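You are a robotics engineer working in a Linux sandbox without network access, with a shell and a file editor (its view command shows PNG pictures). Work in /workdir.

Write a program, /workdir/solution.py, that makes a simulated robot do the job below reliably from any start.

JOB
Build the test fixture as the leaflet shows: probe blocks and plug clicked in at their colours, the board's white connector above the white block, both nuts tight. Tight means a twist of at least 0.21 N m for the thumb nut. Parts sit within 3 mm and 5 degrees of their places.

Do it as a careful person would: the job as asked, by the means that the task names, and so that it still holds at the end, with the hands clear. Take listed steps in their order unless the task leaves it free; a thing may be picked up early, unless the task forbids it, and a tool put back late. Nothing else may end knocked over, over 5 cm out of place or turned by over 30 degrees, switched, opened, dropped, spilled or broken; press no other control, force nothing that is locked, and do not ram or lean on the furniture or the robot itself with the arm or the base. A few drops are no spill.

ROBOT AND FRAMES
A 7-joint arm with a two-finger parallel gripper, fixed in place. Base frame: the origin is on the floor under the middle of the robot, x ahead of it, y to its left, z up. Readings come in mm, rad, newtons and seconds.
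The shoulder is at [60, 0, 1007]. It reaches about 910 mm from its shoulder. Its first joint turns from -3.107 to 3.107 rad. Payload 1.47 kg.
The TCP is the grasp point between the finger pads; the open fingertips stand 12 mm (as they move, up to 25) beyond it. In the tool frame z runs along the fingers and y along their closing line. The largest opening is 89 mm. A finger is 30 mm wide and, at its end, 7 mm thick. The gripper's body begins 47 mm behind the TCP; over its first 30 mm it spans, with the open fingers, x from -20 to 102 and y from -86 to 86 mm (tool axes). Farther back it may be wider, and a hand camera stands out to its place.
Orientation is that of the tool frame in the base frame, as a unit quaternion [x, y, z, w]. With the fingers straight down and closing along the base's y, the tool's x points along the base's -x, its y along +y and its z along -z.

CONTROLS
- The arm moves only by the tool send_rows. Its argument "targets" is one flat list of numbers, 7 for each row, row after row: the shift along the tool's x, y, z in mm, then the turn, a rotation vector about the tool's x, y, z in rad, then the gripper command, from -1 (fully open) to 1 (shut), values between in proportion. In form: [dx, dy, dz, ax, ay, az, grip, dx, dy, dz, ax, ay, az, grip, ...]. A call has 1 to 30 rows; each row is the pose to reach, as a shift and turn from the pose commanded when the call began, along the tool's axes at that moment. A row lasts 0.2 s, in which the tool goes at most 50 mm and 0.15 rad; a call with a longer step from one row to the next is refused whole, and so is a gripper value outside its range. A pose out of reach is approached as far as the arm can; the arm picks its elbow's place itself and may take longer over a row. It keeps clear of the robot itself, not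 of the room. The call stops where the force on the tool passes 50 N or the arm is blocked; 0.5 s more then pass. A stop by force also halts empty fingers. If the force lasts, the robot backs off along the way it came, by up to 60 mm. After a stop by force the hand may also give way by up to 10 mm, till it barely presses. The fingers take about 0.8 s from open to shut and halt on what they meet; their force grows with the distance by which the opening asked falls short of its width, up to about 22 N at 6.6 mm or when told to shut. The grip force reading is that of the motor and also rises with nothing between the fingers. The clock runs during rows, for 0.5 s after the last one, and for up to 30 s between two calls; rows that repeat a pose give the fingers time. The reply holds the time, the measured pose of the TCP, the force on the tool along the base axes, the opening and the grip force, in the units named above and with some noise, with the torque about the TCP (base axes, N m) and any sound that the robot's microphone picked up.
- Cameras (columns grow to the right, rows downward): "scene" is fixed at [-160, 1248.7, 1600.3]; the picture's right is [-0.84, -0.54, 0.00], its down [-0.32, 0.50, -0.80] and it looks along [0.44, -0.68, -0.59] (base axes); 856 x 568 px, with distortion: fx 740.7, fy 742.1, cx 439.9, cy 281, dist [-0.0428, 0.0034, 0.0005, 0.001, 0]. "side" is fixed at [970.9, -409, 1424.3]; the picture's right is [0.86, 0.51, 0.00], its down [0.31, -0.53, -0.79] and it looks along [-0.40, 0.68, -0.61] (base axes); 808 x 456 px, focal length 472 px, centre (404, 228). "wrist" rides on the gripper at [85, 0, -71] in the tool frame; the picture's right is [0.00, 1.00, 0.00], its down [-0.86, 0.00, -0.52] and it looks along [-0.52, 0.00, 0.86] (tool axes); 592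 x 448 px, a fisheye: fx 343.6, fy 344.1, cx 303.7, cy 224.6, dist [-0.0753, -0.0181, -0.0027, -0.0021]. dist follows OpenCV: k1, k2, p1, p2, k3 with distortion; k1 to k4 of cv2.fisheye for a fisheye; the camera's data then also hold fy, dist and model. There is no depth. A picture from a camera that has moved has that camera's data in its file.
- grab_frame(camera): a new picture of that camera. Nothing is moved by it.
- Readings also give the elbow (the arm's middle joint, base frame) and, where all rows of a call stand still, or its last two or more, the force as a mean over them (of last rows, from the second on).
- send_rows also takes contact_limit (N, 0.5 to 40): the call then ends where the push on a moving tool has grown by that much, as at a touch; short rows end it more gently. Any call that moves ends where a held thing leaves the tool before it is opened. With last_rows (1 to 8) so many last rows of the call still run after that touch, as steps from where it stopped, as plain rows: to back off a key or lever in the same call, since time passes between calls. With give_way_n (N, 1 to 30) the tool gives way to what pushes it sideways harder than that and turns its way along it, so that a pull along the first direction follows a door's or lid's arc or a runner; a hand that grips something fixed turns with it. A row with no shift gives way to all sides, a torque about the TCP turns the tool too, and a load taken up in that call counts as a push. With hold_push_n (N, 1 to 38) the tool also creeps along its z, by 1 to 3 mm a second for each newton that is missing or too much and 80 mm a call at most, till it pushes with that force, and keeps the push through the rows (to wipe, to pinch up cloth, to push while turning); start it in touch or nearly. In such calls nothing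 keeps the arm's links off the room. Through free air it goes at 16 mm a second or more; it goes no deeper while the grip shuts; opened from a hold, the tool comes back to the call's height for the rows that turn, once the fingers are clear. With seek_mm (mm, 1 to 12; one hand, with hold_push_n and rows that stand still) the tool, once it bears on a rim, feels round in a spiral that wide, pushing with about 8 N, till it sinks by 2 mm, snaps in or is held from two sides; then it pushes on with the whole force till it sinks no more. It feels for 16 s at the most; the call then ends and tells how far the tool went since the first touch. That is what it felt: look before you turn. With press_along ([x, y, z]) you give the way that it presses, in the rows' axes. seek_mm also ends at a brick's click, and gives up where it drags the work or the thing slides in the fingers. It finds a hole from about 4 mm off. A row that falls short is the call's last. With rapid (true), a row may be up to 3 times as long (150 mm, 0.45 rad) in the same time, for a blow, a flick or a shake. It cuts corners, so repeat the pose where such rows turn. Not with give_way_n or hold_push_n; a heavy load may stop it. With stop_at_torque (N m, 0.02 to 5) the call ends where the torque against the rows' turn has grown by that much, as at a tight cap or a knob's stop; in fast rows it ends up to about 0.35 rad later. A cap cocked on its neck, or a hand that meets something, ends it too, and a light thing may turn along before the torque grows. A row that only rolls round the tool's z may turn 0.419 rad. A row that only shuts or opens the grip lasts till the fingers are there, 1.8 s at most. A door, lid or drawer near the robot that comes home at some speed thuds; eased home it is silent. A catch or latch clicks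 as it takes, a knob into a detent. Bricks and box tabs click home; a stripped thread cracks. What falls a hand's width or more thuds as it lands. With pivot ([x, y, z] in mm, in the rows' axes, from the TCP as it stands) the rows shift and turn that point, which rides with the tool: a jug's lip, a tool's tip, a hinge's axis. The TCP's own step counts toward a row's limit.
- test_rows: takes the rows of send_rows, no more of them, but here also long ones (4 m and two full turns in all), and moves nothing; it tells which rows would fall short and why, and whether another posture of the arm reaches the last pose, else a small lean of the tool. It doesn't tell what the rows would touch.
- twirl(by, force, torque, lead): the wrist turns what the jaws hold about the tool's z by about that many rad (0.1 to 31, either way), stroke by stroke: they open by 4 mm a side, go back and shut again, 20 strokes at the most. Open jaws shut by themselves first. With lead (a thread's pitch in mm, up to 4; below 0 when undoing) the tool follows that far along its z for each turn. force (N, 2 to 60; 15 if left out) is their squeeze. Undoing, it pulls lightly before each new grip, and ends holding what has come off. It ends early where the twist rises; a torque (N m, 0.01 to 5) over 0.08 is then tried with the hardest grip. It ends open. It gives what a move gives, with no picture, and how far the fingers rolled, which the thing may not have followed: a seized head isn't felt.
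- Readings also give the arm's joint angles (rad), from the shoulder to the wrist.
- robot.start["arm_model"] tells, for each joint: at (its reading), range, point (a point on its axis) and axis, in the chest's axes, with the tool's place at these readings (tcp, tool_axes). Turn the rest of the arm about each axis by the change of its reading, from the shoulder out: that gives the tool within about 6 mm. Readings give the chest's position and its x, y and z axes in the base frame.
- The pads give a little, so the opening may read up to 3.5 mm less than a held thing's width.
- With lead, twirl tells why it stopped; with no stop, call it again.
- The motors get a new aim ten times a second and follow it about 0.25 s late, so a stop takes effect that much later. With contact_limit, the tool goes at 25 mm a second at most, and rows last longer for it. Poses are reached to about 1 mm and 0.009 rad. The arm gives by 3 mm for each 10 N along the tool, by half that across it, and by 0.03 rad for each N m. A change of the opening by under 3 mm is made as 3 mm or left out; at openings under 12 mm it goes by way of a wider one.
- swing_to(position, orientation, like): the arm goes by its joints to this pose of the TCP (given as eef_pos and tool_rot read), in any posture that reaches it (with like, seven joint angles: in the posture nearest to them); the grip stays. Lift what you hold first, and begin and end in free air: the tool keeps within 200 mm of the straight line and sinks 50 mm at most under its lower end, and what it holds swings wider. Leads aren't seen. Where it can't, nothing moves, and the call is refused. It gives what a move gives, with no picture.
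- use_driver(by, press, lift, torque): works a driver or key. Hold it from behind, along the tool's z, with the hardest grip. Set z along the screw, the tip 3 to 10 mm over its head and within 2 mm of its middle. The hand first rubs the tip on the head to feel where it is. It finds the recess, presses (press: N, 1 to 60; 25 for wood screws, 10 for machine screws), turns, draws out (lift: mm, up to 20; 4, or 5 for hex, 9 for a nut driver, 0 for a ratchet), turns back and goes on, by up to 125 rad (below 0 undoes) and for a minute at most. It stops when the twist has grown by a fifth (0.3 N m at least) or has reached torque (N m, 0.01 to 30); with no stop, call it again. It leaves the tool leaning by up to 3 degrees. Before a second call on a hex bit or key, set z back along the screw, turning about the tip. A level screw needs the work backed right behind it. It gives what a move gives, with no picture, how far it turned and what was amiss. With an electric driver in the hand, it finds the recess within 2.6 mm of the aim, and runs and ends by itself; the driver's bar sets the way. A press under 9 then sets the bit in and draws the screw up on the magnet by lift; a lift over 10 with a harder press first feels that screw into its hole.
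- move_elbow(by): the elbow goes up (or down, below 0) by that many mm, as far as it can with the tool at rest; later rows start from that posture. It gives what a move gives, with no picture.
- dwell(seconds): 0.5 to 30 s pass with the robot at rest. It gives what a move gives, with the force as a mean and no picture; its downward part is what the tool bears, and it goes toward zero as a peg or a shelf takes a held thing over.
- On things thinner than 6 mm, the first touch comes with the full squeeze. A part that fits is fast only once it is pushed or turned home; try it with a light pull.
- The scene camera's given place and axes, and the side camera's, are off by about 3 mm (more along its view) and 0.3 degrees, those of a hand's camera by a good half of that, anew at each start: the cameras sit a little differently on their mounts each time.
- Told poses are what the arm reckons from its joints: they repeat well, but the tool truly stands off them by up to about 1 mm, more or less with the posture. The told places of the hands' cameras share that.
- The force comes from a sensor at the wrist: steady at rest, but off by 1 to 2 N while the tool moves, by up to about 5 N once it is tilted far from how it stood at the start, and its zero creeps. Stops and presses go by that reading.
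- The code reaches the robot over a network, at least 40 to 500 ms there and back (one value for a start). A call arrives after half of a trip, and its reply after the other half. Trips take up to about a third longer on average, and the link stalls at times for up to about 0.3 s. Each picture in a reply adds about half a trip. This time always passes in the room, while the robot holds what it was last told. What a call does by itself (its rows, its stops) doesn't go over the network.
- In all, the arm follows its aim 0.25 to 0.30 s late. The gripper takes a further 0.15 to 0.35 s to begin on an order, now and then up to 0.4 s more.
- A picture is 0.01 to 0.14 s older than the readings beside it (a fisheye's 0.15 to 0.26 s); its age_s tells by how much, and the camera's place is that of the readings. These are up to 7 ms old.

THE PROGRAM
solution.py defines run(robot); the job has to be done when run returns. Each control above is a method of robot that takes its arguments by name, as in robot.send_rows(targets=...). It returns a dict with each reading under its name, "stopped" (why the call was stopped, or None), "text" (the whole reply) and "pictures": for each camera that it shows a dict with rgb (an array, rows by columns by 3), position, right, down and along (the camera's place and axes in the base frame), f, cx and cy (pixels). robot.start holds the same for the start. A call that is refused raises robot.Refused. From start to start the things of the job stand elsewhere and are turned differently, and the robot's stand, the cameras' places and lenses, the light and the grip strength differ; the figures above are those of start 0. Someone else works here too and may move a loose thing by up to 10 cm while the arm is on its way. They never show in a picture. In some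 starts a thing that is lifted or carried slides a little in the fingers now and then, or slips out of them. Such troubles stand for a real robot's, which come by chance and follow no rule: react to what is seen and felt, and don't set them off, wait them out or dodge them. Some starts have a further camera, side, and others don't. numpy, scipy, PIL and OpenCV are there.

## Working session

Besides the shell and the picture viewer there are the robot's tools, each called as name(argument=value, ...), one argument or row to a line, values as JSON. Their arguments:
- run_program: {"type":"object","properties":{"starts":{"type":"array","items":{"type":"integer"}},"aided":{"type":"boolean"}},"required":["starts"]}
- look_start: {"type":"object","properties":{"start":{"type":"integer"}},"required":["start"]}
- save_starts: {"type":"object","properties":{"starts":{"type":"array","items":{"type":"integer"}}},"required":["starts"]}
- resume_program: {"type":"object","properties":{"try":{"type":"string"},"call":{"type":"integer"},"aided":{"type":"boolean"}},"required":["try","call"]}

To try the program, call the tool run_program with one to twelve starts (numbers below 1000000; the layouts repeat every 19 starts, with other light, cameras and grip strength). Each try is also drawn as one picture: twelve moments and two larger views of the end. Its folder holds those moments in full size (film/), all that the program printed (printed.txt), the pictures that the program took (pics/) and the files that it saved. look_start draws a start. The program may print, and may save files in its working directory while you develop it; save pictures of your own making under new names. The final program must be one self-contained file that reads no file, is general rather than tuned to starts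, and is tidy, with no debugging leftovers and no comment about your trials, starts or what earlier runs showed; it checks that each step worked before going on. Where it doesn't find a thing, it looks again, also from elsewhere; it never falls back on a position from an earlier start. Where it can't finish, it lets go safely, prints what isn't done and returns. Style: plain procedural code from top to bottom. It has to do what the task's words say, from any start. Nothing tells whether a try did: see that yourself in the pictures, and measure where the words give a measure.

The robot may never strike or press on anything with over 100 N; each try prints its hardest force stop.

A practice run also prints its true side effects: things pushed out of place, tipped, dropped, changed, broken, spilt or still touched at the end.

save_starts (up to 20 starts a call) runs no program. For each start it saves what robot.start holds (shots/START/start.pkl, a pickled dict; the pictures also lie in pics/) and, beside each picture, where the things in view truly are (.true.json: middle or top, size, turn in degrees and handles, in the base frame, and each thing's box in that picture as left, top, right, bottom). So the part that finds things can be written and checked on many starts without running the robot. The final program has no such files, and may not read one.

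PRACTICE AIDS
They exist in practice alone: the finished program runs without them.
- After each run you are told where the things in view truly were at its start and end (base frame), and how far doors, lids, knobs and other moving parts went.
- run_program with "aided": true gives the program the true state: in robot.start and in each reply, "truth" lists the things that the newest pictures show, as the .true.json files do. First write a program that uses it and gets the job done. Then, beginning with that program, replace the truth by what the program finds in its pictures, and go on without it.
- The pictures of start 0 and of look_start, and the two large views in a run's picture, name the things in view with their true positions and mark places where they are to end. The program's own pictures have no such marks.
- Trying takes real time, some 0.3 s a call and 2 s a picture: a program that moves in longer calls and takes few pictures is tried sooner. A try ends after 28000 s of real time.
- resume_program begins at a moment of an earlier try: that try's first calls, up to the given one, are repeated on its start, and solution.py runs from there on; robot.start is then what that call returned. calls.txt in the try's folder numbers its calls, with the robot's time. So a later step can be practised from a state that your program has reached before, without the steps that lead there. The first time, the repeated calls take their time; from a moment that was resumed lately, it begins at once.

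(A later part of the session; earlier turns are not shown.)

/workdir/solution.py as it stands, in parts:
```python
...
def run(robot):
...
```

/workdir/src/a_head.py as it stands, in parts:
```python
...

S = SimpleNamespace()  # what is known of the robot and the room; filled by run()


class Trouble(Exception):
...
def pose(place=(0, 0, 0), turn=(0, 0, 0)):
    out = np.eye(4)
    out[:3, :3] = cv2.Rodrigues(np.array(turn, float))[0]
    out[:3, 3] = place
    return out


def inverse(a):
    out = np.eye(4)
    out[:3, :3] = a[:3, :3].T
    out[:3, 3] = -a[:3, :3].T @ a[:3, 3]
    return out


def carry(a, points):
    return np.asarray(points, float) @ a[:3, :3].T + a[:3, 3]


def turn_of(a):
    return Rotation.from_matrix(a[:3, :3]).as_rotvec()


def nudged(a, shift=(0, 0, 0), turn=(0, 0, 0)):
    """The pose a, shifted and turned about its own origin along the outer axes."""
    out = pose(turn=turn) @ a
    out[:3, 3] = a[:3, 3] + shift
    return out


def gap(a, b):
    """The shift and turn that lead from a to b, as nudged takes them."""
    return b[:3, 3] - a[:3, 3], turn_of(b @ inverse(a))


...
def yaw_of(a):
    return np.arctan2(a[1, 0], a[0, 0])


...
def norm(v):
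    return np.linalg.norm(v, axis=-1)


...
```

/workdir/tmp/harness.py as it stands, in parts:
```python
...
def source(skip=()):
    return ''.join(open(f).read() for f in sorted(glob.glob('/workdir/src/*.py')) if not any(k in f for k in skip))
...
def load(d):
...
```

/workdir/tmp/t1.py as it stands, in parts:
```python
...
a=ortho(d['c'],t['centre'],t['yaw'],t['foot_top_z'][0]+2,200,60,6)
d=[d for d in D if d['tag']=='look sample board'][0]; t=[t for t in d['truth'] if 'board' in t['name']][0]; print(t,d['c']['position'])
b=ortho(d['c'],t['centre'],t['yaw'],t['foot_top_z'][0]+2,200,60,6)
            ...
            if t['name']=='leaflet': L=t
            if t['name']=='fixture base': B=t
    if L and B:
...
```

View /workdir/tmp/v.png

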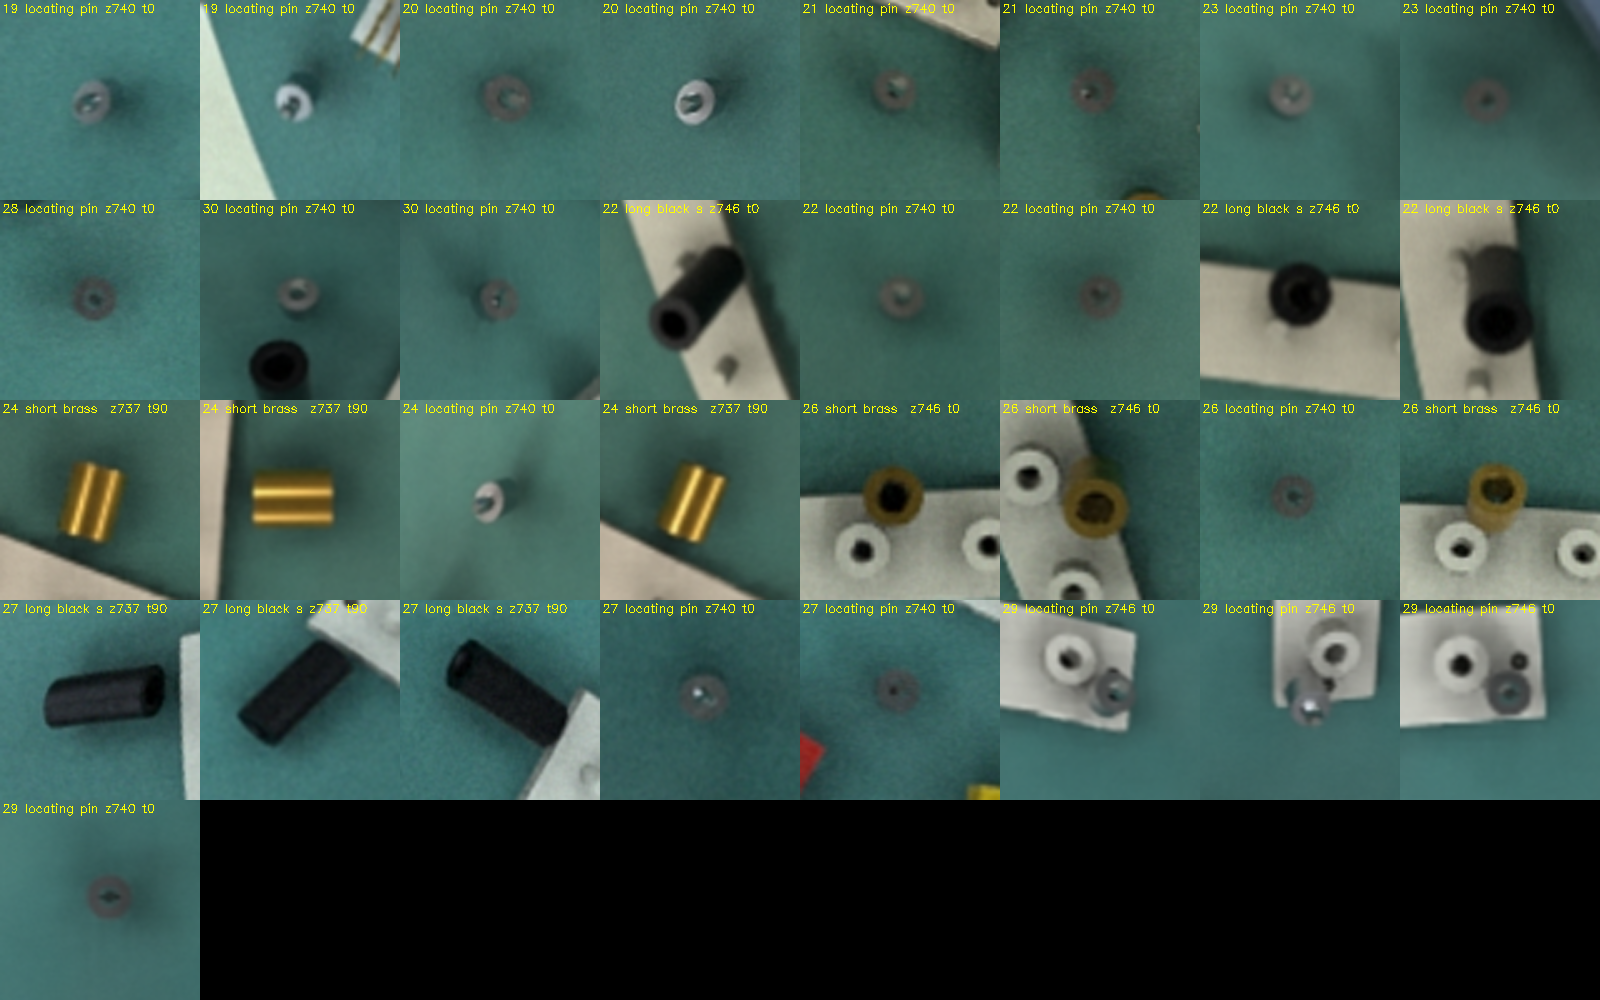

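```bash
cd /workdir
cat > src/d_see.py <<'EOF'

# ---------------------------------------------------------------- pictures

def tints(image):
    """Brightness, redness and blueness, as logarithms."""
    red, green, blue = np.moveaxis(np.log(image + 6.0), -1, 0)
    return np.stack([(red + green + blue) / 3, red - green, blue - green], -1)


def teal(tint):
    return (tint[..., 0] > 3.5) & (tint[..., 1] < -0.3) & (tint[..., 2] > -0.2) & (tint[..., 2] < 0.08)


def view_of(picture):
    """A picture with its camera's data. Colours are taken relative to the mat's."""
    told = np.eye(4)
    axes = np.transpose([picture["right"], picture["down"], picture["along"]])
    told[:3, :3], told[:3, 3] = Rotation.from_matrix(axes).as_matrix(), picture["position"]
    image = cv2.GaussianBlur(picture["rgb"].astype(np.float32), (0, 0), 0.6)
    tint = tints(image)
    if teal(tint).mean() > 0.03:
        S.mat_tint = np.median(tint[teal(tint)], axis=0)
    bright, red, blue = np.moveaxis(tint - np.float32(S.mat_tint + [0, MAT_REDNESS, 0]), -1, 0)
    view = SimpleNamespace(image=image, told=told, on_hand=picture.get("model") == "fisheye",
                           focal=np.array([picture["f"], picture.get("fy", picture["f"])]),
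                           centre=np.array([picture["cx"], picture["cy"]]),
                           dist=np.array(picture.get("dist", np.zeros(5)), float),
                           colour=(np.degrees(np.arctan2(blue, red)), np.hypot(blue, red), bright),
                           paints={}, frame=np.zeros(image.shape[:2], np.float32))
    view.frame[3:-3, 3:-3] = 1
    view.open = view.frame
    if view.on_hand:
        rows, columns = np.indices(view.frame.shape)
        view.frame *= np.hypot(columns - view.centre[0], rows - view.centre[1]) < IMAGE_CIRCLE
        view.hand = hand_shape(S.width, S.width).solids[:7]
        view.open = view.frame * (1 - covered(view, view.hand, tool_of(view), 4))
    return view


def eye(view):
    return view.told @ S.mount_error if view.on_hand else view.told


def tool_of(view):
    """Where the tool stood, as the wrist camera's data have it."""
    return view.told @ inverse(MOUNT)


def project(view, points):
    x, y, z = np.moveaxis(carry(inverse(eye(view)), points), -1, 0)
    k = view.dist
    if view.on_hand:
        r = np.hypot(x, y) + 1e-9
        t = np.arctan2(r, z)
        t2 = np.minimum(t * t, 1.5)
        scale = t * (1 + t2 * (k[0] + t2 * (k[1] + t2 * (k[2] + t2 * k[3])))) / r
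    else:
        z = np.maximum(z, 1.0)
        r2 = np.minimum((x * x + y * y) / (z * z), 1.5)
        scale = (1 + r2 * (k[0] + r2 * k[1])) / z
    return np.stack([x * scale, y * scale], -1) * view.focal + view.centre


def sample(image, pixels):
    """The image's values at an array of pixels, 0 outside it."""
    at = np.asarray(pixels, np.float32)
    flat = at.reshape(-1, at.shape[-2], 2)
    return cv2.remap(image, flat, None, cv2.INTER_LINEAR).reshape(at.shape[:-1] + image.shape[2:])


def covered(view, solids, at, margin):
    """The pixels that these solids take up."""
    mask = np.zeros(view.frame.shape, np.uint8)
    for solid in solids:
        pixels = project(view, carry(at, solid.points))
        cv2.fillConvexPoly(mask, cv2.convexHull(np.int32(np.round(pixels))), 1)
    return cv2.dilate(mask, np.ones((2 * margin + 1, 2 * margin + 1), np.uint8))


def paint_of(view, name):
    """How well each pixel matches the paint of this name, from 0 to 1."""
    if name not in view.paints:
        hue, depth, bright = view.colour
        match = np.zeros_like(hue)
        for (middle, spread), depths, brights in PAINTS[name]:
            inside = np.minimum.reduce([
                (spread - np.abs((hue - middle + 180) % 360 - 180)) / 10,
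                (depth - depths[0]) / 0.08, (depths[1] - depth) / 0.08,
                (bright - brights[0]) / 0.2, (brights[1] - bright) / 0.2])
            match = np.maximum(match, np.clip(inside + 0.5, 0, 1))
        view.paints[name] = match
    return view.paints[name]

EOF
cat > src/b_const.py <<'EOF'
# ---------------------------------------------------------------- the robot and the bench

TABLE = 740.0
FULL_OPENING = 89.0
JOINT_MARGIN = np.array([0.1, 0.1, 0.1, 0.03, 0.1, 0.1, 0.15])
ELBOW_STRAIGHT = 0.55
MOUNT = np.array([[0, -0.8557, -0.5175, 85], [1, 0, 0, 0], [0, -0.5175, 0.8557, -70.1], [0, 0, 0, 1]])
IMAGE_CIRCLE = 300

# A paint is a list of: hue (middle and spread, degrees), range of saturation, range of brightness.
MAT_REDNESS = 0.46  # how much redder than the mat a neutral grey is
ANY = (0, 999)
PAINTS = {
    "mat": [((180, 16), (0.3, 0.75), (-0.85, 0.45))],
    "clear": [((158, 24), (0.1, 0.3), (0.08, 9))],
    "slate": [((128, 22), (0.16, 0.44), (-1.0, 9))],
    "blue": [((125, 26), (0.45, 9), (-9, 9))],
    "red": [((-3, 17), (0.35, 9), (-9, 9))],
    "orange": [((-44, 22), (0.45, 9), (-9, 9))],
    "brown": [((-44, 19), (0.16, 0.75), (-9, 9))],
    "yellow": [((-83, 19), (0.45, 9), (-9, 9))],
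    "brass": [((-95, 42), (0.22, 1.5), (-9, 9))],
    "green": [((-145, 22), (0.22, 9), (-9, 0))],
    "white": [(ANY, (-1, 0.2), (-0.45, 9))],
    "bright": [(ANY, (-1, 0.15), (0.2, 9))],
    "grey": [(ANY, (-1, 0.26), (-0.6, 9))],
    "steel": [(ANY, (-1, 0.26), (-0.6, 0.25))],
    "black": [(ANY, (-1, 0.9), (-9, -0.85)), (ANY, (-1, 0.18), (-9, 0.1))],
}

EOF
cat > src/b_shapes.py <<'EOF'

# ---------------------------------------------------------------- shapes

def prism(ring, low, high, paints, hole):
    """A convex prism, or a hole of that form, with points along its edges."""
    ring = np.array(ring[::-1] if hole else ring, float)
    sides = np.roll(ring, -1, axis=0) - ring
    outward = np.c_[sides[:, 1], -sides[:, 0], np.zeros(len(ring))] / norm(sides)[:, None]
    rows = []
    for k, (corner, side) in enumerate(zip(ring, sides)):
        for begin, way, face, sharp in (((*corner, high), (*side, 0), UP, True),
                                        ((*corner, low), (*side, 0), -UP, True),
                                        ((*corner, low), UP * (high - low), outward[k - 1], len(ring) == 4)):
            length = norm(way)
            count = int(np.ceil(length / np.clip(length / 20, 2, 6))) if length > 0.5 else 0
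            for share in (np.arange(count) + 0.5) / max(count, 1):
                rows.append([*(begin + share * np.array(way)), *np.divide(way, length), *face, *outward[k], sharp])
    rows = np.array(rows)
    normals = np.vstack([outward, UP, -UP])
    return SimpleNamespace(ring=ring, low=low, high=high, paints=paints.split(), hole=hole, normals=normals,
                           offsets=np.r_[(outward[:, :2] * ring).sum(1), high, -low],
                           points=rows[:, :3], rows=rows)


def box(size, low, high, paints="", at=(0, 0), hole=False):
    corners = np.array([[1, -1], [1, 1], [-1, 1], [-1, -1]]) * np.divide(size, 2) + at
    return prism(corners, low, high, paints, hole)


def rod(diameter, low, high, paints="", at=(0, 0), hole=False):
    angles = np.linspace(0, 2 * np.pi, 24 if diameter > 10 else 12, endpoint=False)
    return prism(diameter / 2 * np.c_[np.cos(angles), np.sin(angles)] + at, low, high, paints, hole)


def shape_of(*solids):
    rows = np.vstack([solid.rows for solid in solids])
    return SimpleNamespace(solids=solids, points=rows[:, :3], ways=rows[:, 3:6],
                           faces=(rows[:, 6:9], rows[:, 9:12]), sharp=rows[:, 12] > 0,
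                           owner=np.repeat(range(len(solids)), [len(solid.rows) for solid in solids]))


def fingertip(width):
    """How far the fingertips stand beyond the TCP at this opening."""
    return np.sqrt(53 ** 2 - (width / 2 - 10) ** 2) - 27.8


def hand_shape(inner, outer):
    """The gripper in the tool's frame, with the room that its fingers sweep between two openings."""
    tip, solids = fingertip(inner), []
    for thick, low, high in ((7, tip - 17, tip), (13.5, tip - 40, tip - 17), (34, -47, tip - 40)):
        thick += (outer - inner) / 2
        solids += [box((30, thick), low, high, at=(0, side * (inner + thick) / 2)) for side in (-1, 1)]
    return shape_of(*solids, box((41, 172), -77, -47), box((82, 56), -95, -47, at=(61, 0)),
                    box((84, 124), -180, -77), box((110, 110), -300, -180))


def block_shape(colour):
    return shape_of(box((24, 34), -19, 1, colour))


def holes(diameter, half_span, low, high, paints):
    return [rod(diameter, low, high, paints, (x, 0), hole=True) for x in (-half_span, half_span)]


SOCKETS = {"red": -51, "yellow": -17, "blue": 17, "white": 51}
POST_SPAN, POST_TOP, PIN_SPAN, PLUG_AT = 108, 98, 82, (-88, -46)
STANDING, ON_SIDE, ON_END = (0, 0, 0), (np.pi / 2, 0, 0), (0, np.pi / 2, 0)

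# The fixture's frame has its origin in the middle of the base's top. A part's is its own middle.
SHAPES = {
    "base": shape_of(box((250, 124), -32, 0, "slate"),
                     box((8, 16), 0, 0.1, "orange", (-58, -46)),
                     *[box((22, 8), 0, 0.1, colour, (x, -27)) for colour, x in SOCKETS.items()],
                     box((132, 40), 0, 12, "black"), box((44, 20), 0, 12, "black", PLUG_AT),
                     *[rod(8, 0, POST_TOP, at=(x, 0)) for x in (-POST_SPAN, POST_SPAN)]),
    "plug": shape_of(box((38, 14), -13, 13, "orange")),
    **{f"{colour} block": block_shape(colour) for colour in SOCKETS},
    "brass spacer": shape_of(rod(18, -11, 11, "brass")),
    "carrier": shape_of(box((244, 56), -4, 4, "brown"), box((138, 30), -4, 4, "brown", hole=True),
                        *holes(6.8, PIN_SPAN, -4, 4, "brown"), *holes(9.2, POST_SPAN, -4, 4, "brown")),
    "pin": shape_of(rod(14, 4.9, 5, "grey steel"), rod(14, -5, 4.9), rod(6, -12.5, 12.5)),
    "board": shape_of(box((184, 50), -12, -10.4, "green"), *holes(6.8, PIN_SPAN, -12, -10.4, "green"),
                      box((22, 20), -10.4, 10, "yellow"), box((8, 24), -10.4, 12),
                      box((10, 27), -10.4, -1.4, "bright", (65, 0))),
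    "black spacer": shape_of(rod(18, -20, 20, "black")),
    "clear plate": shape_of(box((244, 56), 9, 17, "clear"),
                            *[rod(6, -17, 17, at=(x, y)) for x in (-58, 58) for y in (-19, 19)]),
    "nut": shape_of(rod(30, -8, 8, "black")),
}
RESTS = {"plug": (STANDING, ON_SIDE), "brass spacer": (STANDING, ON_END), "pin": (STANDING, ON_END),
         "black spacer": (STANDING, ON_END)}
ROUND = ("brass spacer", "pin", "black spacer", "nut")

EOF
cat > src/e_fit.py <<'EOF'

# ---------------------------------------------------------------- fitting shapes to pictures

def hidden(points, eye_place, solid):
    """Which points the solid hides from an eye; all in the solid's frame."""
    depth = solid.offsets - 0.2 - points @ solid.normals.T
    rate = (eye_place - points) @ solid.normals.T + 1e-9
    enters = np.where(rate < 0, depth / rate, 0).max(1)
    leaves = np.where(rate > 0, depth / rate, 1).min(1)
    return np.maximum(enters, 0) < leaves


def edges_in(view, shape, at, reach, others):
    """Looks for the shape's visible edges within reach pixels of where the pose puts them.

    Gives the edge points, the pixels by which a shift of each moves its edge outward, the
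    pixels by which the picture's edge lies farther out, a weight and whether the paint agrees."""
    eye_place = eye(view)[:3, 3]
    local_eye = carry(inverse(at), eye_place)
    facing = [((local_eye - shape.points) * face).sum(1) > 0 for face in shape.faces]
    painted = np.array([bool(solid.paints) for solid in shape.solids])[shape.owner]
    rim = (facing[0] != facing[1]) & painted
    keep = rim | (reach < 3.5) & (facing[0] | facing[1]) & (shape.sharp | (facing[0] != facing[1]))
    places = carry(at, shape.points)
    keep &= sample(view.frame, project(view, places)[None])[0] > 0.9
    blockers = [(solid, at, k) for k, solid in enumerate(shape.solids)]
    blockers += [(solid, where, -1) for other, where in others for solid in other.solids]
    blockers += [(solid, tool_of(view), -1) for solid in view.hand] if view.on_hand else []
    for solid, where, k in blockers:
        through = k == 0 and np.array([other.hole for other in shape.solids])[shape.owner]
        test = np.flatnonzero(keep & (shape.owner != k) & ~np.asarray(through))
        if not solid.hole and solid.paints != ["clear"] and solid.high - solid.low > 0.5:
            back = inverse(where)
            keep[test] = ~hidden(carry(back, places[test]), carry(back, eye_place), solid)
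    places, rim, owner = places[keep], rim[keep], shape.owner[keep]
    if not len(places):
        return places, places, *np.zeros((3, 0))

    pixels = project(view, places)
    slopes = (project(view, places[:, None] + 0.1 * np.eye(3)) - pixels[:, None]) / 0.1
    along = np.einsum("nk,nkp->np", shape.ways[keep] @ at[:3, :3].T, slopes)
    out = np.einsum("nk,nkp->np", sum(shape.faces)[keep] @ at[:3, :3].T, slopes)
    stretch = norm(along) / norm(slopes[:, :, 0])
    along /= norm(along)[:, None] + 1e-9
    across = along[:, ::-1] * [1, -1]
    across *= np.where((across * out).sum(1) < 0, -1, 1)[:, None]
    steps = np.arange(-reach - 2.5, reach + 2.6, 0.5)
    lines = pixels[:, None] + steps[:, None] * across[:, None]
    colour = sum(sample(view.image, lines + side * along[:, None]) for side in (-1, 0, 1)) / 3
    contrast = norm(colour[:, 6:-4] - colour[:, 4:-6])
    change = np.zeros_like(contrast)
    for k, solid in enumerate(shape.solids):
        own = rim & (owner == k)
        for name in solid.paints if own.any() else ():
            paint = sample(paint_of(view, name), lines[own])
            inside = np.maximum(paint[:, :-10], paint[:, 2:-8])
            change[own] = np.maximum(change[own], inside - np.minimum(paint[:, 8:-2], paint[:, 10:]))
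    steps = steps[5:-5]
    peak = (contrast[:, 1:-1] >= contrast[:, :-2]) & (contrast[:, 1:-1] > contrast[:, 2:])
    merit = np.sqrt(contrast) * (0.1 + change) * np.exp(-0.5 * (steps / reach) ** 2)
    best = (merit[:, 1:-1] * peak).argmax(1) + 1
    before, top, after = (contrast[np.arange(len(best)), best + k] for k in (-1, 0, 1))
    offset = steps[best] + 0.25 * np.clip((before - after) / (before - 2 * top + after - 1e-6), -1, 1)
    change = change[np.arange(len(best)), best] * peak.any(1)
    weight = np.clip(top / 6 - 0.4, 0, 1) * peak.any(1) * np.minimum(stretch, 1)
    weight *= np.maximum(change, 0.4 if reach < 3.5 else 0.05)
    agrees = np.where(rim, np.clip(2 * change, 0, 1) * np.exp(-0.5 * (offset / 1.1) ** 2), np.nan)
    return places, np.einsum("np,nkp->nk", across, slopes), offset, weight, agrees


def fit(shape, start, views, spread, reaches=(12, 8, 5, 3, 2, 2), others=(), axes=np.eye(4), mount=False):
    """Moves a shape from start onto its edges in the views. Gives the pose and a score from 0 to 1.

    spread is how far it is expected to shift along and turn about the axes. With mount, the
    wrist camera's seat on the hand is fitted too."""
    at, turned = start, axes[:3, :3]
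    spread = np.r_[spread, MOUNT_SPREAD if mount else np.full(6, 1e-9)]
    for reach in reaches:
        rows, agrees = [], []
        for view in views:
            places, slopes, offset, weight, agree = edges_in(view, shape, at, reach, others)
            lens = eye(view)
            rows.append(np.c_[slopes @ turned, np.cross(places - at[:3, 3], slopes) @ turned,
                              -slopes @ lens[:3, :3], -np.cross(places - lens[:3, 3], slopes) @ lens[:3, :3],
                              offset, weight])
            agrees += list(agree[~np.isnan(agree)])
        rows = np.vstack(rows)
        jacobian, offset, weight = rows[:, :12] * spread, rows[:, 12], rows[:, 13]
        shift, turn = gap(start, at)
        moved = np.r_[shift @ turned, turn @ turned, S.mount_error[:3, 3], turn_of(S.mount_error)] / spread
        moved[6:] *= mount
        step, tolerance = np.zeros(12), 0.25 * reach
        for _ in range(4):
            trust = weight / (1 + ((offset - jacobian @ step) / tolerance) ** 2) / (2 * tolerance) ** 2
            step = np.linalg.solve(jacobian.T * trust @ jacobian + np.eye(12), jacobian.T @ (trust * offset) - moved)
        step *= spread
        at = nudged(at, turned @ step[:3], turned @ step[3:6])
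        if mount:
            S.mount_error = S.mount_error @ pose(step[6:9], step[9:])
    return at, np.sum(agrees) / max(len(agrees), 20)


def flat_grid(middle, half, step):
    ticks = np.arange(-half, half + step / 2, step)
    return np.stack(np.meshgrid(middle[0] + ticks, middle[1] + ticks), -1)


def from_above(views, paint, grid, height):
    """A map of where the paint shows at this height, mostly from the steepest views."""
    total, weights = np.zeros((2, *grid.shape[:2]), np.float32)
    for view in views:
        near = np.abs(grid - eye(view)[:2, 3]) < 1.1 * (eye(view)[2, 3] - height)
        window = np.ix_(near[:, 0, 1], near[0, :, 0])
        if grid[window].size:
            places = np.dstack([grid[window], np.full(grid[window].shape[:2], height)])
            pixels = project(view, places)
            steep = (eye(view)[2, 3] - height) / norm(places - eye(view)[:3, 3])
            weight = sample(view.open, pixels) * steep ** 12
            total[window] += weight * sample(paint_of(view, paint), pixels)
            weights[window] += weight
    return total / (weights + 1e-3)


def stencil(outline, step):
    """A filter that answers to paint inside an outline and none just outside."""
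    size = int(np.abs(outline).max() / step) + 6
    inside = np.zeros((2 * size + 1, 2 * size + 1), np.uint8)
    cv2.fillConvexPoly(inside, cv2.convexHull(np.int32(16 * (outline / step + size))), 1, shift=4)
    border = (cv2.distanceTransform(1 - inside, cv2.DIST_L2, 3) < 5) - inside
    return np.float32(inside / inside.sum() - border / border.sum())


def guesses(name, views, middle, half, floor):
    """Poses at rest on the floor at which a part's paint shows in about its outline."""
    shape, step = SHAPES[name], 2.0 if half < 300 or len(SHAPES[name].points) < 400 else 4.0
    grid, body, found = flat_grid(middle, half, step), SHAPES[name].solids[0], []
    for rest in RESTS.get(name, (STANDING,)):
        lying = pose(turn=rest)
        lying[2, 3] = floor - carry(lying, shape.points)[:, 2].min()
        outline = carry(lying, (body if rest == STANDING else shape).points)
        count = 1 if name in ROUND and rest == STANDING else 12 if np.ptp(outline[:, 0]) < 100 else 30
        yaws = np.arange(count) * np.pi / count
        for paint in body.paints:
            plan = from_above(views, paint, grid, np.percentile(outline[:, 2], 70))
            answers = np.array([cv2.filter2D(plan, -1, stencil(carry(pose(turn=yaw * UP), outline)[:, :2], step))
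                                for yaw in yaws])
            answer = answers.max(0)
            peaks = np.argwhere((answer > 0.2) & (answer == cv2.dilate(answer, np.ones((11, 11)))))
            for row, column in peaks:
                place = pose((*grid[row, column], 0), yaws[answers[:, row, column].argmax()] * UP)
                found.append((answer[row, column], place @ lying))
    return [at for _, at in sorted(found, key=lambda guess: -guess[0])]


def best_views(views, place, count):
    """The views that show a place from nearest."""
    showing = [view for view in views if sample(view.open, project(view, [[place]]))[0, 0] > 0.5]
    return sorted(showing, key=lambda view: norm(eye(view)[:3, 3] - place))[:count]


def find(name, views, middle, half, tries=10):
    """Where a part may be near middle, as (pose, score), the likeliest first."""
    found = []
    for guess in guesses(name, views, middle, half, TABLE)[:tries]:
        showing = best_views(views, guess[:3, 3], 3)
        loose = name in ("carrier", "board", "clear plate")
        spread = (20, 20, 12, 0.15, 0.15, 0.3) if loose else (20, 20, 4, 0.004, 0.004, 0.3)
        for half_turn in (0, np.pi) if name in ("base", "board") else (0,):
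            if showing:
                reaches = (20, 14, 10, 6, 4, 3, 2, 2) if loose or name == "base" else (8, 5, 3, 2, 2)
                found.append(fit(SHAPES[name], nudged(guess, turn=half_turn * UP), showing, spread, reaches))
    found.sort(key=lambda hit: -hit[1])
    return [hit for k, hit in enumerate(found)
            if all(norm(gap(hit[0], other[0])[0][:2]) > 16 for other in found[:k])]

EOF
python3 - <<'EOF'
s=open('/workdir/src/a_head.py').read()
s=s.replace('''S = SimpleNamespace()  # what is known of the robot and the room; filled by run()
''','''S = SimpleNamespace()  # what is known of the robot and the room; filled by run()
UP = np.array([0, 0, 1.0])
''')
open('/workdir/src/a_head.py','w').write(s)
s=open('/workdir/src/b_const.py').read()
s=s.replace('IMAGE_CIRCLE','MOUNT_SPREAD = (2, 2, 2, 0.004, 0.004, 0.004)\nIMAGE_CIRCLE')
open('/workdir/src/b_const.py','w').write(s)
EOF
cat > tmp/ev.py <<'EOF'
import sys; sys.path.insert(0,'/workdir/tmp')
from harness import *
exec(source()); S.mount_error=np.eye(4); S.width=89
TN={'base':'fixture base','plug':'orange coding plug','brass spacer':'short brass spacer','carrier':'brown carrier plate','pin':'locating pin','board':'sample board','black spacer':'long black spacer','clear plate':'clear pressure plate','nut':'thumb nut',**{c+' block':c+' probe block' for c in SOCKETS}}
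def views_of(D):
    for d in D:
        S.width=d['r'].get('width',89); d['v']=view_of(d['c'])
    return D
def things(D):
    T=[]
    for d in D:
        for t in d['truth'] or []:
            if not any(t['name']==u['name'] and norm(np.array(t['centre'])-u['centre'])<3 for u in T): T.append(t)
    return T
def err(name,at,T):
    c=[t for t in T if t['name']==TN[name]]
    if not c: return None,np.array([999,0,0]),0,0
    t=min(c,key=lambda t:norm(np.array(t['centre'])-at[:3,3])); e=at[:3,3]-t['centre']+(33*UP if name=='base' else 0)
    per=360 if name in('base','board') else 180
    dy=0 if name in ROUND else (np.degrees(yaw_of(at))-t['yaw']+per/2)%per-per/2
    return t,e,dy,np.degrees(np.arccos(min(1,abs(at[2,2]))))-t['tilt']
def draw(v,shape,at,others=(),sc=3,pad=25,size=None):
    P,sl,off,w,ag=edges_in(v,shape,at,2,others); uv=project(v,P); al=project(v,carry(at,shape.points))
    lo=np.clip(al.min(0)-pad,0,[560,420]).astype(int); hi=np.clip(al.max(0)+pad,lo+10,v.image.shape[1::-1]).astype(int)
    if size: sc=min(size/(hi-lo))
    im=cv2.resize(v.image[lo[1]:hi[1],lo[0]:hi[0]].clip(0,255).astype(np.uint8),None,fx=sc,fy=sc,interpolation=cv2.INTER_CUBIC)
    for p,a,ww in zip(uv,ag,w):
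        col=((255,255,0) if ww>.2 else (120,120,120)) if np.isnan(a) else (0,255,0) if a>.5 else (255,0,255)
        cv2.circle(im,tuple(((p-lo+.5)*sc).astype(int)),1,col,-1)
    if size:
        o=np.zeros((size,size,3),np.uint8); o[:im.shape[0],:im.shape[1]]=im[:size,:size]; return o
    return im
def sheet(ims,cols,f='/workdir/tmp/v.png'):
    ims=list(ims)
    while len(ims)%cols: ims.append(ims[0]*0)
    cv2.imwrite(f,np.vstack([np.hstack(ims[i:i+cols]) for i in range(0,len(ims),cols)])[...,::-1])
def label(im,s): cv2.putText(im,s,(2,12),0,.42,(255,255,0)); return im
RUNS=[f'runs/009_start{k}' for k in(19,20,21,23,28,30)]+[f'runs/011_start{k}' for k in(22,24,26,27,29)]
EOF
cat > tmp/t3.py <<'EOF'
exec(open('/workdir/tmp/ev.py').read())
for r in RUNS[:2]:
    D=views_of(load(r)); T=things(D); V=[d['v'] for d in D if d['tag']=='survey']; print(r,len(V))
    for name in SHAPES:
        t0=time.time(); F=find(name,V,(60,0),950)
        o=[]
        for at,sc in F[:4]:
            t,e,dy,dt=err(name,at,T)
            o.append(f"{sc:.2f}:"+(f"[{e[0]:.1f},{e[1]:.1f},{e[2]:.1f},{dy:.0f},{dt:.0f}]" if norm(e)<15 else 'X'))
        print(f'  {name:13s}{time.time()-t0:.1f}s',*o)
EOF
python3 tmp/t3.py
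```

```text
runs/009_start19 9
  base         2.0s 0.71:[1.3,4.0,-2.4,-1,0] 0.17:X 0.17:X 0.16:X
  plug         1.2s 0.92:[1.6,3.2,-2.1,-0,0] 0.50:X 0.49:X 0.47:X
  red block    0.6s 0.88:[-0.4,3.1,-2.0,0,0] 0.50:X
  yellow block 0.6s 0.80:[0.8,3.8,-3.5,0,0] 0.50:X 0.37:X 0.25:X
  blue block   0.5s 0.88:[-1.3,2.9,-2.6,0,0] 0.08:X
  white block  0.6s 0.84:[0.0,3.9,-1.9,2,0] 0.59:X 0.55:X 0.39:X
  brass spacer 0.9s 0.86:[-0.5,3.5,-0.5,0,0] 0.83:[-0.9,3.0,-2.4,0,0] 0.41:X 0.33:X
  carrier      0.4s 0.67:[1.9,3.8,-2.5,-0,1]
  pin          1.7s 0.90:[-0.5,3.5,-1.4,0,0] 0.87:[0.3,4.6,-2.4,0,0] 0.57:X 0.51:X
  board        0.4s 0.66:[2.5,4.5,-3.2,0,1]
  black spacer 0.4s 0.90:[-0.8,3.0,-2.1,0,0] 0.77:[0.6,3.0,-3.2,0,0] 0.39:X 0.39:X
  clear plate  0.4s 0.92:[-0.0,3.5,-1.2,0,0]
  nut          0.4s 0.72:[2.3,3.1,-4.4,0,0] 0.68:X 0.52:X 0.46:X
runs/009_start20 10
  base         1.7s 0.78:[-3.2,2.6,-6.3,0,0] 0.21:X 0.16:X 0.15:X
  plug         1.2s 0.87:[-2.5,2.5,-5.1,0,0] 0.47:X 0.36:X 0.29:X
  red block    0.6s 0.72:[-3.2,2.0,-4.7,0,0] 0.49:X 0.47:X 0.42:X
  yellow block 0.7s 0.92:[-2.5,2.2,-5.8,0,0] 0.51:X 0.46:X 0.46:X
  blue block   0.6s 0.74:[-3.5,2.5,-5.3,-0,0] 0.12:X
  white block  0.6s 0.80:[-2.8,2.0,-5.1,-0,0] 0.48:X 0.42:X 0.42:X
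  brass spacer 0.9s 0.79:[-3.5,1.1,-1.8,0,0] 0.74:[-3.7,2.4,-3.2,0,0] 0.44:X 0.38:X
  carrier      0.4s 0.79:[-1.8,2.7,-4.5,0,1]
  pin          1.7s 0.87:[-1.8,3.0,-5.1,0,0] 0.79:[-3.1,2.2,-3.8,0,0] 0.66:X 0.54:X
  board        0.4s 0.73:[-1.5,3.4,-4.7,0,1]
  black spacer 0.4s 0.90:[-2.6,1.8,-5.7,0,0] 0.80:[-2.2,1.7,-1.3,0,0] 0.62:X 0.42:X
  clear plate  0.4s 0.79:[-2.8,0.6,-3.2,1,2]
  nut          0.4s 0.73:X 0.66:[-2.0,2.9,-6.3,0,0] 0.51:X 0.45:X
```

```bash
cd /workdir; cat > tmp/t3.py <<'EOF'
exec(open('/workdir/tmp/ev.py').read())
ims=[]; CAL={}
for r in RUNS:
    S.mount_error=np.eye(4)
    D=views_of(load(r)); T=things(D); V=[d['v'] for d in D if d['tag']=='survey']; B=[d['v'] for d in D if d['tag']=='base']
    at,sc=find('base',V,(60,0),950)[0]
    at[2,3]=772
    at,sc=fit(SHAPES['base'],at,B+best_views(V,at[:3,3],3),(10,10,2,.002,.002,.1),(12,8,5,3,3,2,2,2),mount=True)
    t,e,dy,dt=err('base',at,T); print(r,len(B),f'{sc:.2f}',e,f'{dy:.2f} {dt:.2f}',S.mount_error[:3,3],turn_of(S.mount_error)*1000); CAL[r]=(S.mount_error,at)
    pv=[]
    for v in B:
        a2,s2=fit(SHAPES['base'],at,[v],(5,5,.01,1e-4,1e-4,.05),(3,2,2)); s,tn=gap(at,a2); pv.append(f'{s[0]:.1f},{s[1]:.1f},{tn[2]*1000:.0f}')
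    print('    ',*pv)
    if r==RUNS[1]: ims=[draw(v,SHAPES['base'],at,size=620) for v in B]
pickle.dump(CAL,open('tmp/cal.pkl','wb')); sheet(ims,3)
EOF
python3 tmp/t3.py
```

```text
runs/009_start19 5 0.74 [ 0.8   0.76 -2.18] -0.47 0.40 [ 0.08 -1.06 -1.83] [-7.44  6.07 -0.48]
     -0.1,0.0,1 -0.0,-0.1,-1 -0.2,0.1,-0 -0.5,0.1,4 0.2,-0.0,-1
runs/009_start20 5 0.77 [-2.37  1.29 -3.79] 0.08 0.31 [-1.98 -0.38 -2.96] [-0.75  8.34 -0.96]
     0.3,0.1,1 -0.4,-0.9,-4 -0.3,-0.3,-2 -0.0,-0.1,0 0.4,0.6,-1
runs/009_start21 5 0.79 [-0.09  0.9  -1.55] -0.56 0.27 [ 0.5   0.72 -1.07] [-3.85  2.17  3.62]
     0.0,-0.0,-1 -0.1,0.0,-1 0.1,-0.1,2 -0.0,0.0,-1 0.0,-0.1,1
runs/009_start23 5 0.73 [-0.08  1.09 -1.66] 0.09 0.32 [ 0.26 -0.86 -1.27] [-1.29  8.08  1.61]
     0.0,0.1,1 0.1,0.1,-1 -0.3,-0.4,-0 -0.1,0.1,-0 -0.2,-0.2,2
runs/009_start28 5 0.77 [ 0.66 -0.66 -2.8 ] 0.05 0.42 [ 2.11 -0.92 -1.27] [-2.07  2.56 -3.94]
     -0.2,0.1,-1 -0.1,0.2,1 0.1,0.1,1 0.0,-0.0,0 0.1,-0.2,-1
runs/009_start30 5 0.77 [ 0.14 -1.23 -3.69] -0.20 0.25 [-0.22 -1.74 -0.78] [ -5.96   7.76 -10.11]
     -0.3,-0.2,-0 0.1,0.4,2 -0.1,-0.2,0 0.2,0.3,-2 -0.1,-0.5,-2
runs/011_start22 5 0.72 [-0.39 -1.   -2.22] -0.04 0.17 [ 0.49  0.69 -0.46] [-1.15 -0.5  -2.38]
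     -0.0,0.1,2 -0.0,0.0,1 -0.0,0.1,-0 0.1,-0.2,-2 -0.1,-0.1,-1
runs/011_start24 5 0.76 [-0.98  0.33 -3.92] -0.09 0.31 [ 0.8  -1.95  0.62] [-4.6   2.85  0.08]
     -0.0,-0.2,-1 -0.2,0.2,-0 -0.2,0.2,-0 0.1,-0.0,-0 -0.1,-0.2,-0
runs/011_start26 5 0.77 [ 0.07  0.2  -3.39] -0.20 0.33 [ 1.32  0.12 -2.28] [-1.35  0.54  1.46]
     0.2,0.0,0 -0.2,0.0,2 -0.2,0.1,1 0.7,0.2,-5 -0.2,-0.1,-1
runs/011_start27 5 0.74 [ 1.57  1.24 -2.03] -0.07 0.13 [-0.51 -2.28 -0.54] [-9.51  1.14  4.13]
     -0.7,0.6,3 0.1,0.3,0 0.2,-0.5,2 0.3,-0.3,-2 0.1,-0.4,-2
runs/011_start29 5 0.77 [ 0.29 -1.46 -0.7 ] -0.03 0.11 [-1.76  2.24  0.4 ] [2.83 0.52 1.07]
     0.1,0.1,-0 -0.1,-0.2,1 0.0,0.2,-1 0.1,-0.1,0 0.0,-0.0,0
```

View /workdir/tmp/v.png

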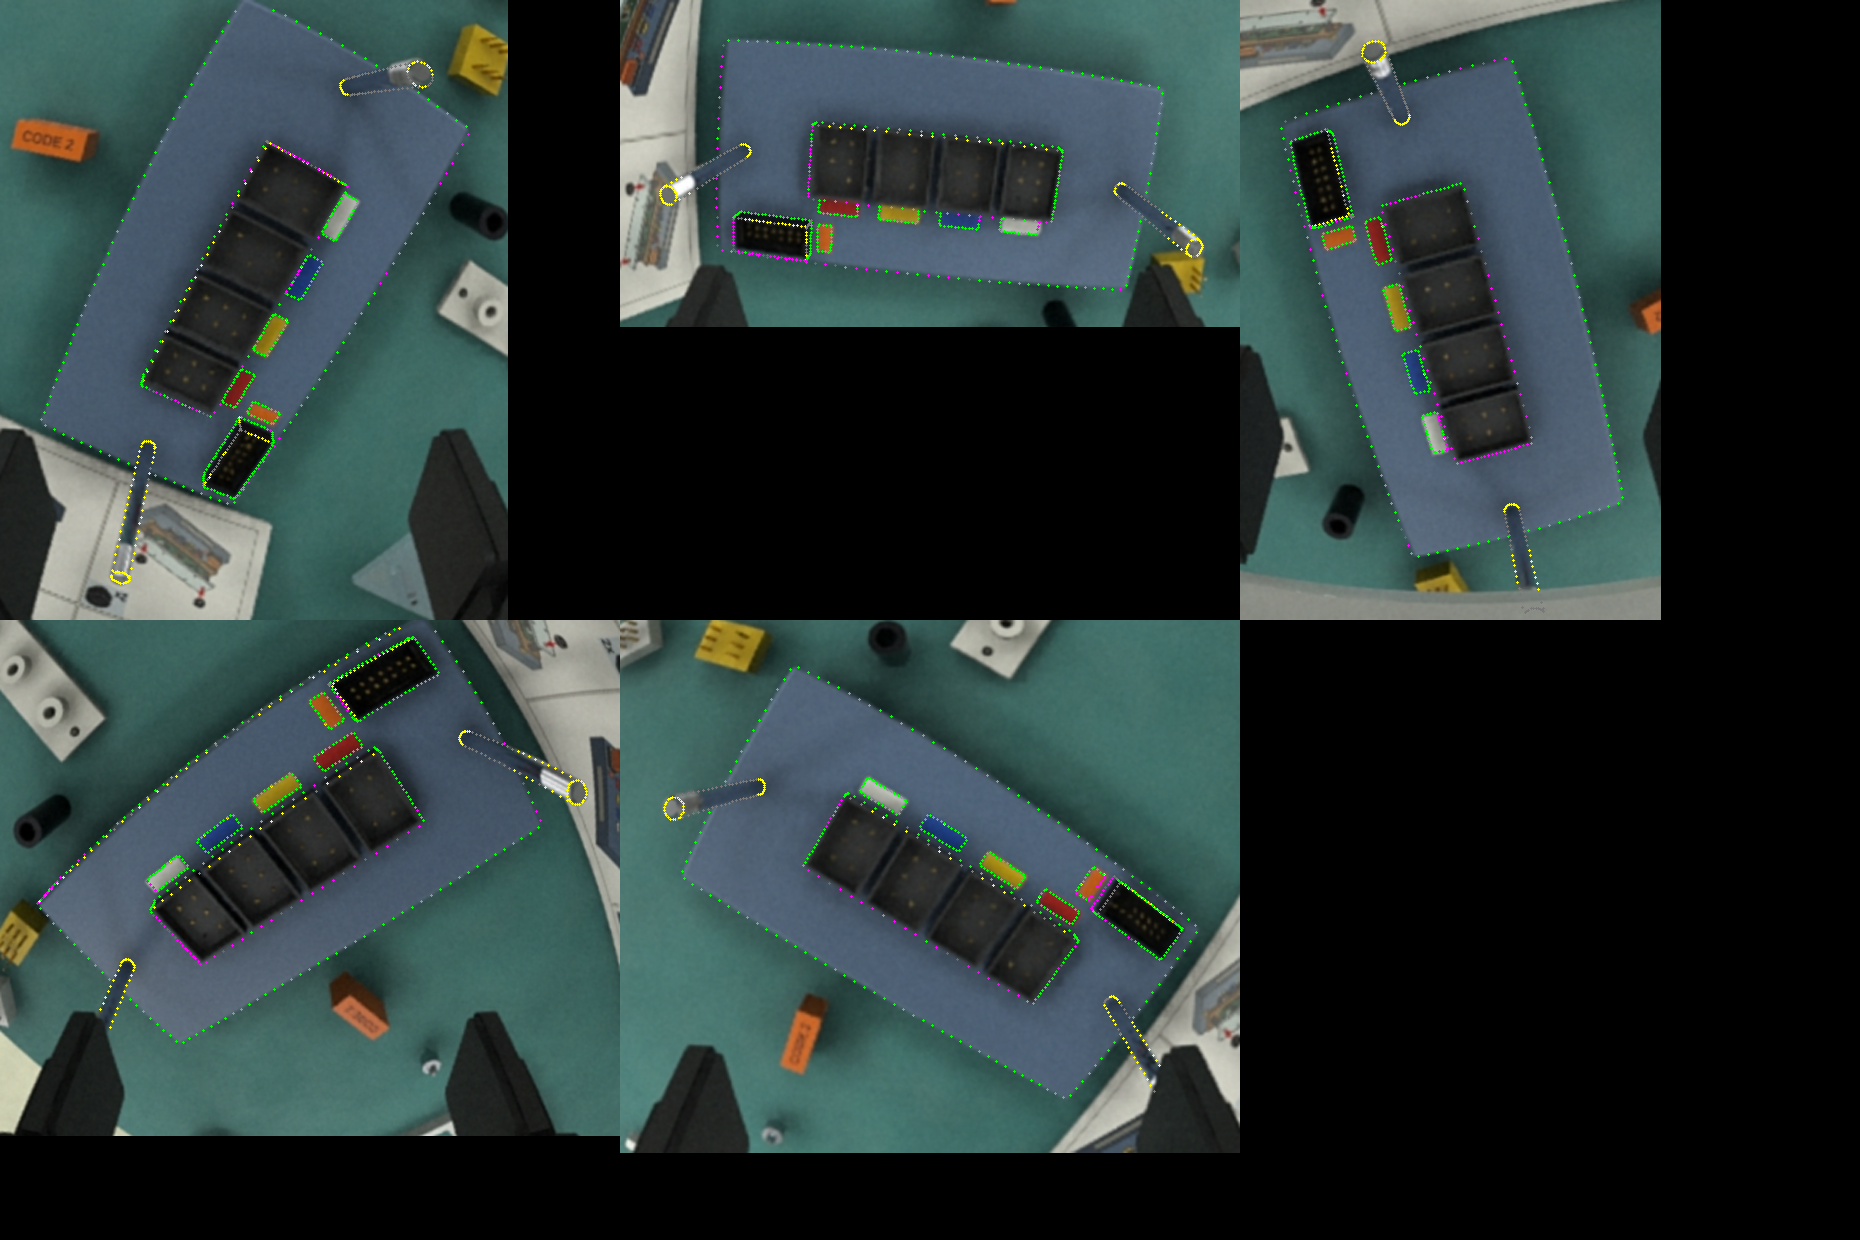

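```bash
cd /workdir; cat > tmp/t4.py <<'EOF'
exec(open('/workdir/tmp/ev.py').read())
from scipy.spatial import cKDTree
P0=dict(bx=250.1,by=124.1,bt=-.6,sx=131,sy=39,sh=11.1,px=44.1,py=20.1,ph=11.1,pax=-88,pay=-46,tx=22.1,ty=8.1,tay=-27,ox=8.1,oy=16.1,oax=-58,oay=-46,pt=98.1,pd=8,tz=0)
def mk(p):
    g=SimpleNamespace(**p)
    return shape_of(box((g.bx,g.by),-32,g.bt,"slate"),box((g.ox,g.oy),g.tz,g.tz+.1,"orange",(g.oax,g.oay)),*[box((g.tx,g.ty),g.tz,g.tz+.1,c,(x,g.tay)) for c,x in SOCKETS.items()],
      box((g.sx,g.sy),0,g.sh,"black"),box((g.px,g.py),0,g.ph,"black",(g.pax,g.pay)),*[rod(g.pd,0,g.pt,at=(x,0)) for x in(-108,108)])
CAL=pickle.load(open('tmp/cal.pkl','rb')); DATA={}
for r in RUNS:
    D=views_of([d for d in load(r) if d['tag']=='base']); DATA[r]=[d['v'] for d in D]
    for v in DATA[r]: v.open=None
p=dict(P0); K=list(p)
for it in range(4):
    sh=mk(p); dP=[]
    for k in K:
        for e in(1e-3,-1e-3):
            s2=mk({**p,k:p[k]+e})
            if len(s2.points)==len(sh.points): dP.append((s2.points-sh.points)/e); break
    dP=np.array(dP); tree=cKDTree(sh.points); A=np.eye(len(K))*.5; b=np.zeros(len(K)); log=[]
    for r in RUNS:
        S.mount_error,at=CAL[r]; at=pose([*at[:2,3],772],(0,0,yaw_of(at)))
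        at,sc=fit(sh,at,DATA[r],(10,10,.05,1e-4,1e-4,.1),(5,3,2,2),mount=True); CAL[r]=(S.mount_error,at); J=[];O=[];W=[]
        for v in DATA[r]:
            pl,sl,off,w,ag=edges_in(v,sh,at,2,()); idx=tree.query(carry(inverse(at),pl))[1]; L=eye(v)
            J.append(np.c_[np.einsum('knc,nc->nk',dP[:,idx]@at[:3,:3].T,sl),sl[:,:2],np.cross(pl-at[:3,3],sl)[:,2]/100,-sl@L[:3,:3],-np.cross(pl-L[:3,3],sl)@L[:3,:3]/100]);O.append(off);W.append(w/(1+(off/.7)**2))
        J=np.vstack(J);O=np.hstack(O);W=np.hstack(W);H=J.T*W@J+1e-3*np.eye(J.shape[1]);g=J.T@(W*O);n=len(K)
        X=H[:n,n:]@np.linalg.inv(H[n:,n:]); A+=H[:n,:n]-X@H[n:,:n]; b+=g[:n]-X@g[n:]; log.append(np.r_[sc,S.mount_error[:3,3],turn_of(S.mount_error)*1000])
    d=np.linalg.solve(A,b)
    for k,x in zip(K,d): p[k]+=1.3*x
    print({k:round(float(v),2) for k,v in p.items()}); print(np.mean(log,0),np.std(log,0))
EOF
python3 tmp/t4.py
```

```text
{'bx': 249.2, 'by': 123.32, 'bt': -1.85, 'sx': 130.08, 'sy': 38.88, 'sh': 9.35, 'px': 43.37, 'py': 19.2, 'ph': 9.31, 'pax': -88.06, 'pay': -45.88, 'tx': 22.2, 'ty': 8.27, 'tay': -26.89, 'ox': 8.33, 'oy': 16.32, 'oax': -58.04, 'oay': -45.96, 'pt': 96.67, 'pd': 7.93, 'tz': -0.03}
[ 0.8   0.11  1.5  -2.92  1.4   3.61 -0.75] [0.02 1.12 0.6  1.42 1.98 2.77 2.77]
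{'bx': 248.98, 'by': 123.18, 'bt': -2.0, 'sx': 130.0, 'sy': 38.92, 'sh': 8.69, 'px': 43.27, 'py': 19.2, 'ph': 9.33, 'pax': -87.99, 'pay': -45.84, 'tx': 22.19, 'ty': 8.23, 'tay': -26.9, 'ox': 8.29, 'oy': 16.24, 'oax': -57.99, 'oay': -45.9, 'pt': 96.69, 'pd': 7.91, 'tz': -0.1}
[ 0.88  0.22  0.77 -1.04 -0.23  3.17 -0.84] [0.02 1.01 0.55 1.41 2.01 3.36 4.09]
{'bx': 248.94, 'by': 123.17, 'bt': -2.03, 'sx': 130.05, 'sy': 38.98, 'sh': 8.4, 'px': 43.26, 'py': 19.2, 'ph': 9.31, 'pax': -87.98, 'pay': -45.84, 'tx': 22.19, 'ty': 8.24, 'tay': -26.9, 'ox': 8.3, 'oy': 16.25, 'oax': -57.98, 'oay': -45.91, 'pt': 96.85, 'pd': 7.88, 'tz': -0.12}
[ 0.88  0.26  0.62 -0.73 -0.61  3.04 -0.98] [0.02 1.   0.51 1.4  1.94 3.48 4.23]
{'bx': 248.97, 'by': 123.17, 'bt': -2.04, 'sx': 130.12, 'sy': 39.02, 'sh': 8.26, 'px': 43.26, 'py': 19.2, 'ph': 9.31, 'pax': -87.98, 'pay': -45.85, 'tx': 22.19, 'ty': 8.22, 'tay': -26.91, 'ox': 8.29, 'oy': 16.26, 'oax': -57.98, 'oay': -45.91, 'pt': 96.98, 'pd': 7.86, 'tz': -0.1}
[ 0.88  0.27  0.59 -0.69 -0.67  2.99 -0.97] [0.01 0.98 0.49 1.4  1.92 3.49 4.27]
```

```bash
cd /workdir; cat > tmp/t5.py <<'EOF'
exec(open('/workdir/tmp/ev.py').read())
for r in RUNS[:5]+['runs/013_start6','runs/013_start17']:
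    D=load(r); E=[];Rr=[];Q=[]
    for d in D:
        c=d['c']; told=np.eye(4); told[:3,:3]=Rotation.from_matrix(np.transpose([c['right'],c['down'],c['along']])).as_matrix(); told[:3,3]=c['position']
        T=told@inverse(MOUNT); M=pose(d['r']['eef_pos'],Rotation.from_quat(d['r']['tool_rot']).as_rotvec()); s,t=gap(M,T); E.append(s); Rr.append(t@M[:3,:3]*1000); Q.append(M[:3,:3])
    E=np.array(E); A=np.vstack([np.c_[np.eye(3),q] for q in Q]); x=np.linalg.lstsq(A,E.ravel(),rcond=1e-2)[0]; res=(E.ravel()-A@x).reshape(-1,3)
    print(r,len(E),'world',x[:3],'tool',x[3:],'res',res.std(0),'rot',np.mean(Rr,0),np.std(Rr,0))
EOF
python3 tmp/t5.py
```

```text
runs/009_start19 32 world [ 0.81  0.62 -0.66] tool [ 0.04 -0.07 -0.56] res [0.34 0.22 0.33] rot [-0.21  0.69  1.35] [1.31 1.36 1.37]
runs/009_start20 33 world [-0.61  0.89 -0.49] tool [ 0.02 -0.02 -0.47] res [0.26 0.28 0.27] rot [ 0.04  0.69 -0.12] [1.21 1.4  0.82]
runs/009_start21 33 world [-0.76  0.89 -0.53] tool [-0.05 -0.   -0.32] res [0.26 0.26 0.25] rot [-0.49  0.79  0.34] [1.22 1.22 1.17]
runs/009_start23 33 world [-0.08  0.93 -0.2 ] tool [ 0.01  0.07 -0.19] res [0.2  0.28 0.21] rot [-0.24  0.31 -1.06] [1.32 1.31 1.44]
runs/009_start28 33 world [ 1.   -0.6  -0.74] tool [ 0.12 -0.12 -0.47] res [0.29 0.23 0.18] rot [-0.44  1.02  1.95] [1.41 0.96 1.51]
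runs/013_start6 61 world [-0.67 -0.8  -0.05] tool [ 0.12 -0.08  0.05] res [0.31 0.22 0.35] rot [-0.39  0.98  0.5 ] [1.48 1.51 1.11]
runs/013_start17 55 world [-0.67 -0.14  0.05] tool [ 0.12  0.02 -0.05] res [0.25 0.19 0.31] rot [-0.11  1.49 -0.2 ] [1.29 1.67 0.87]
```

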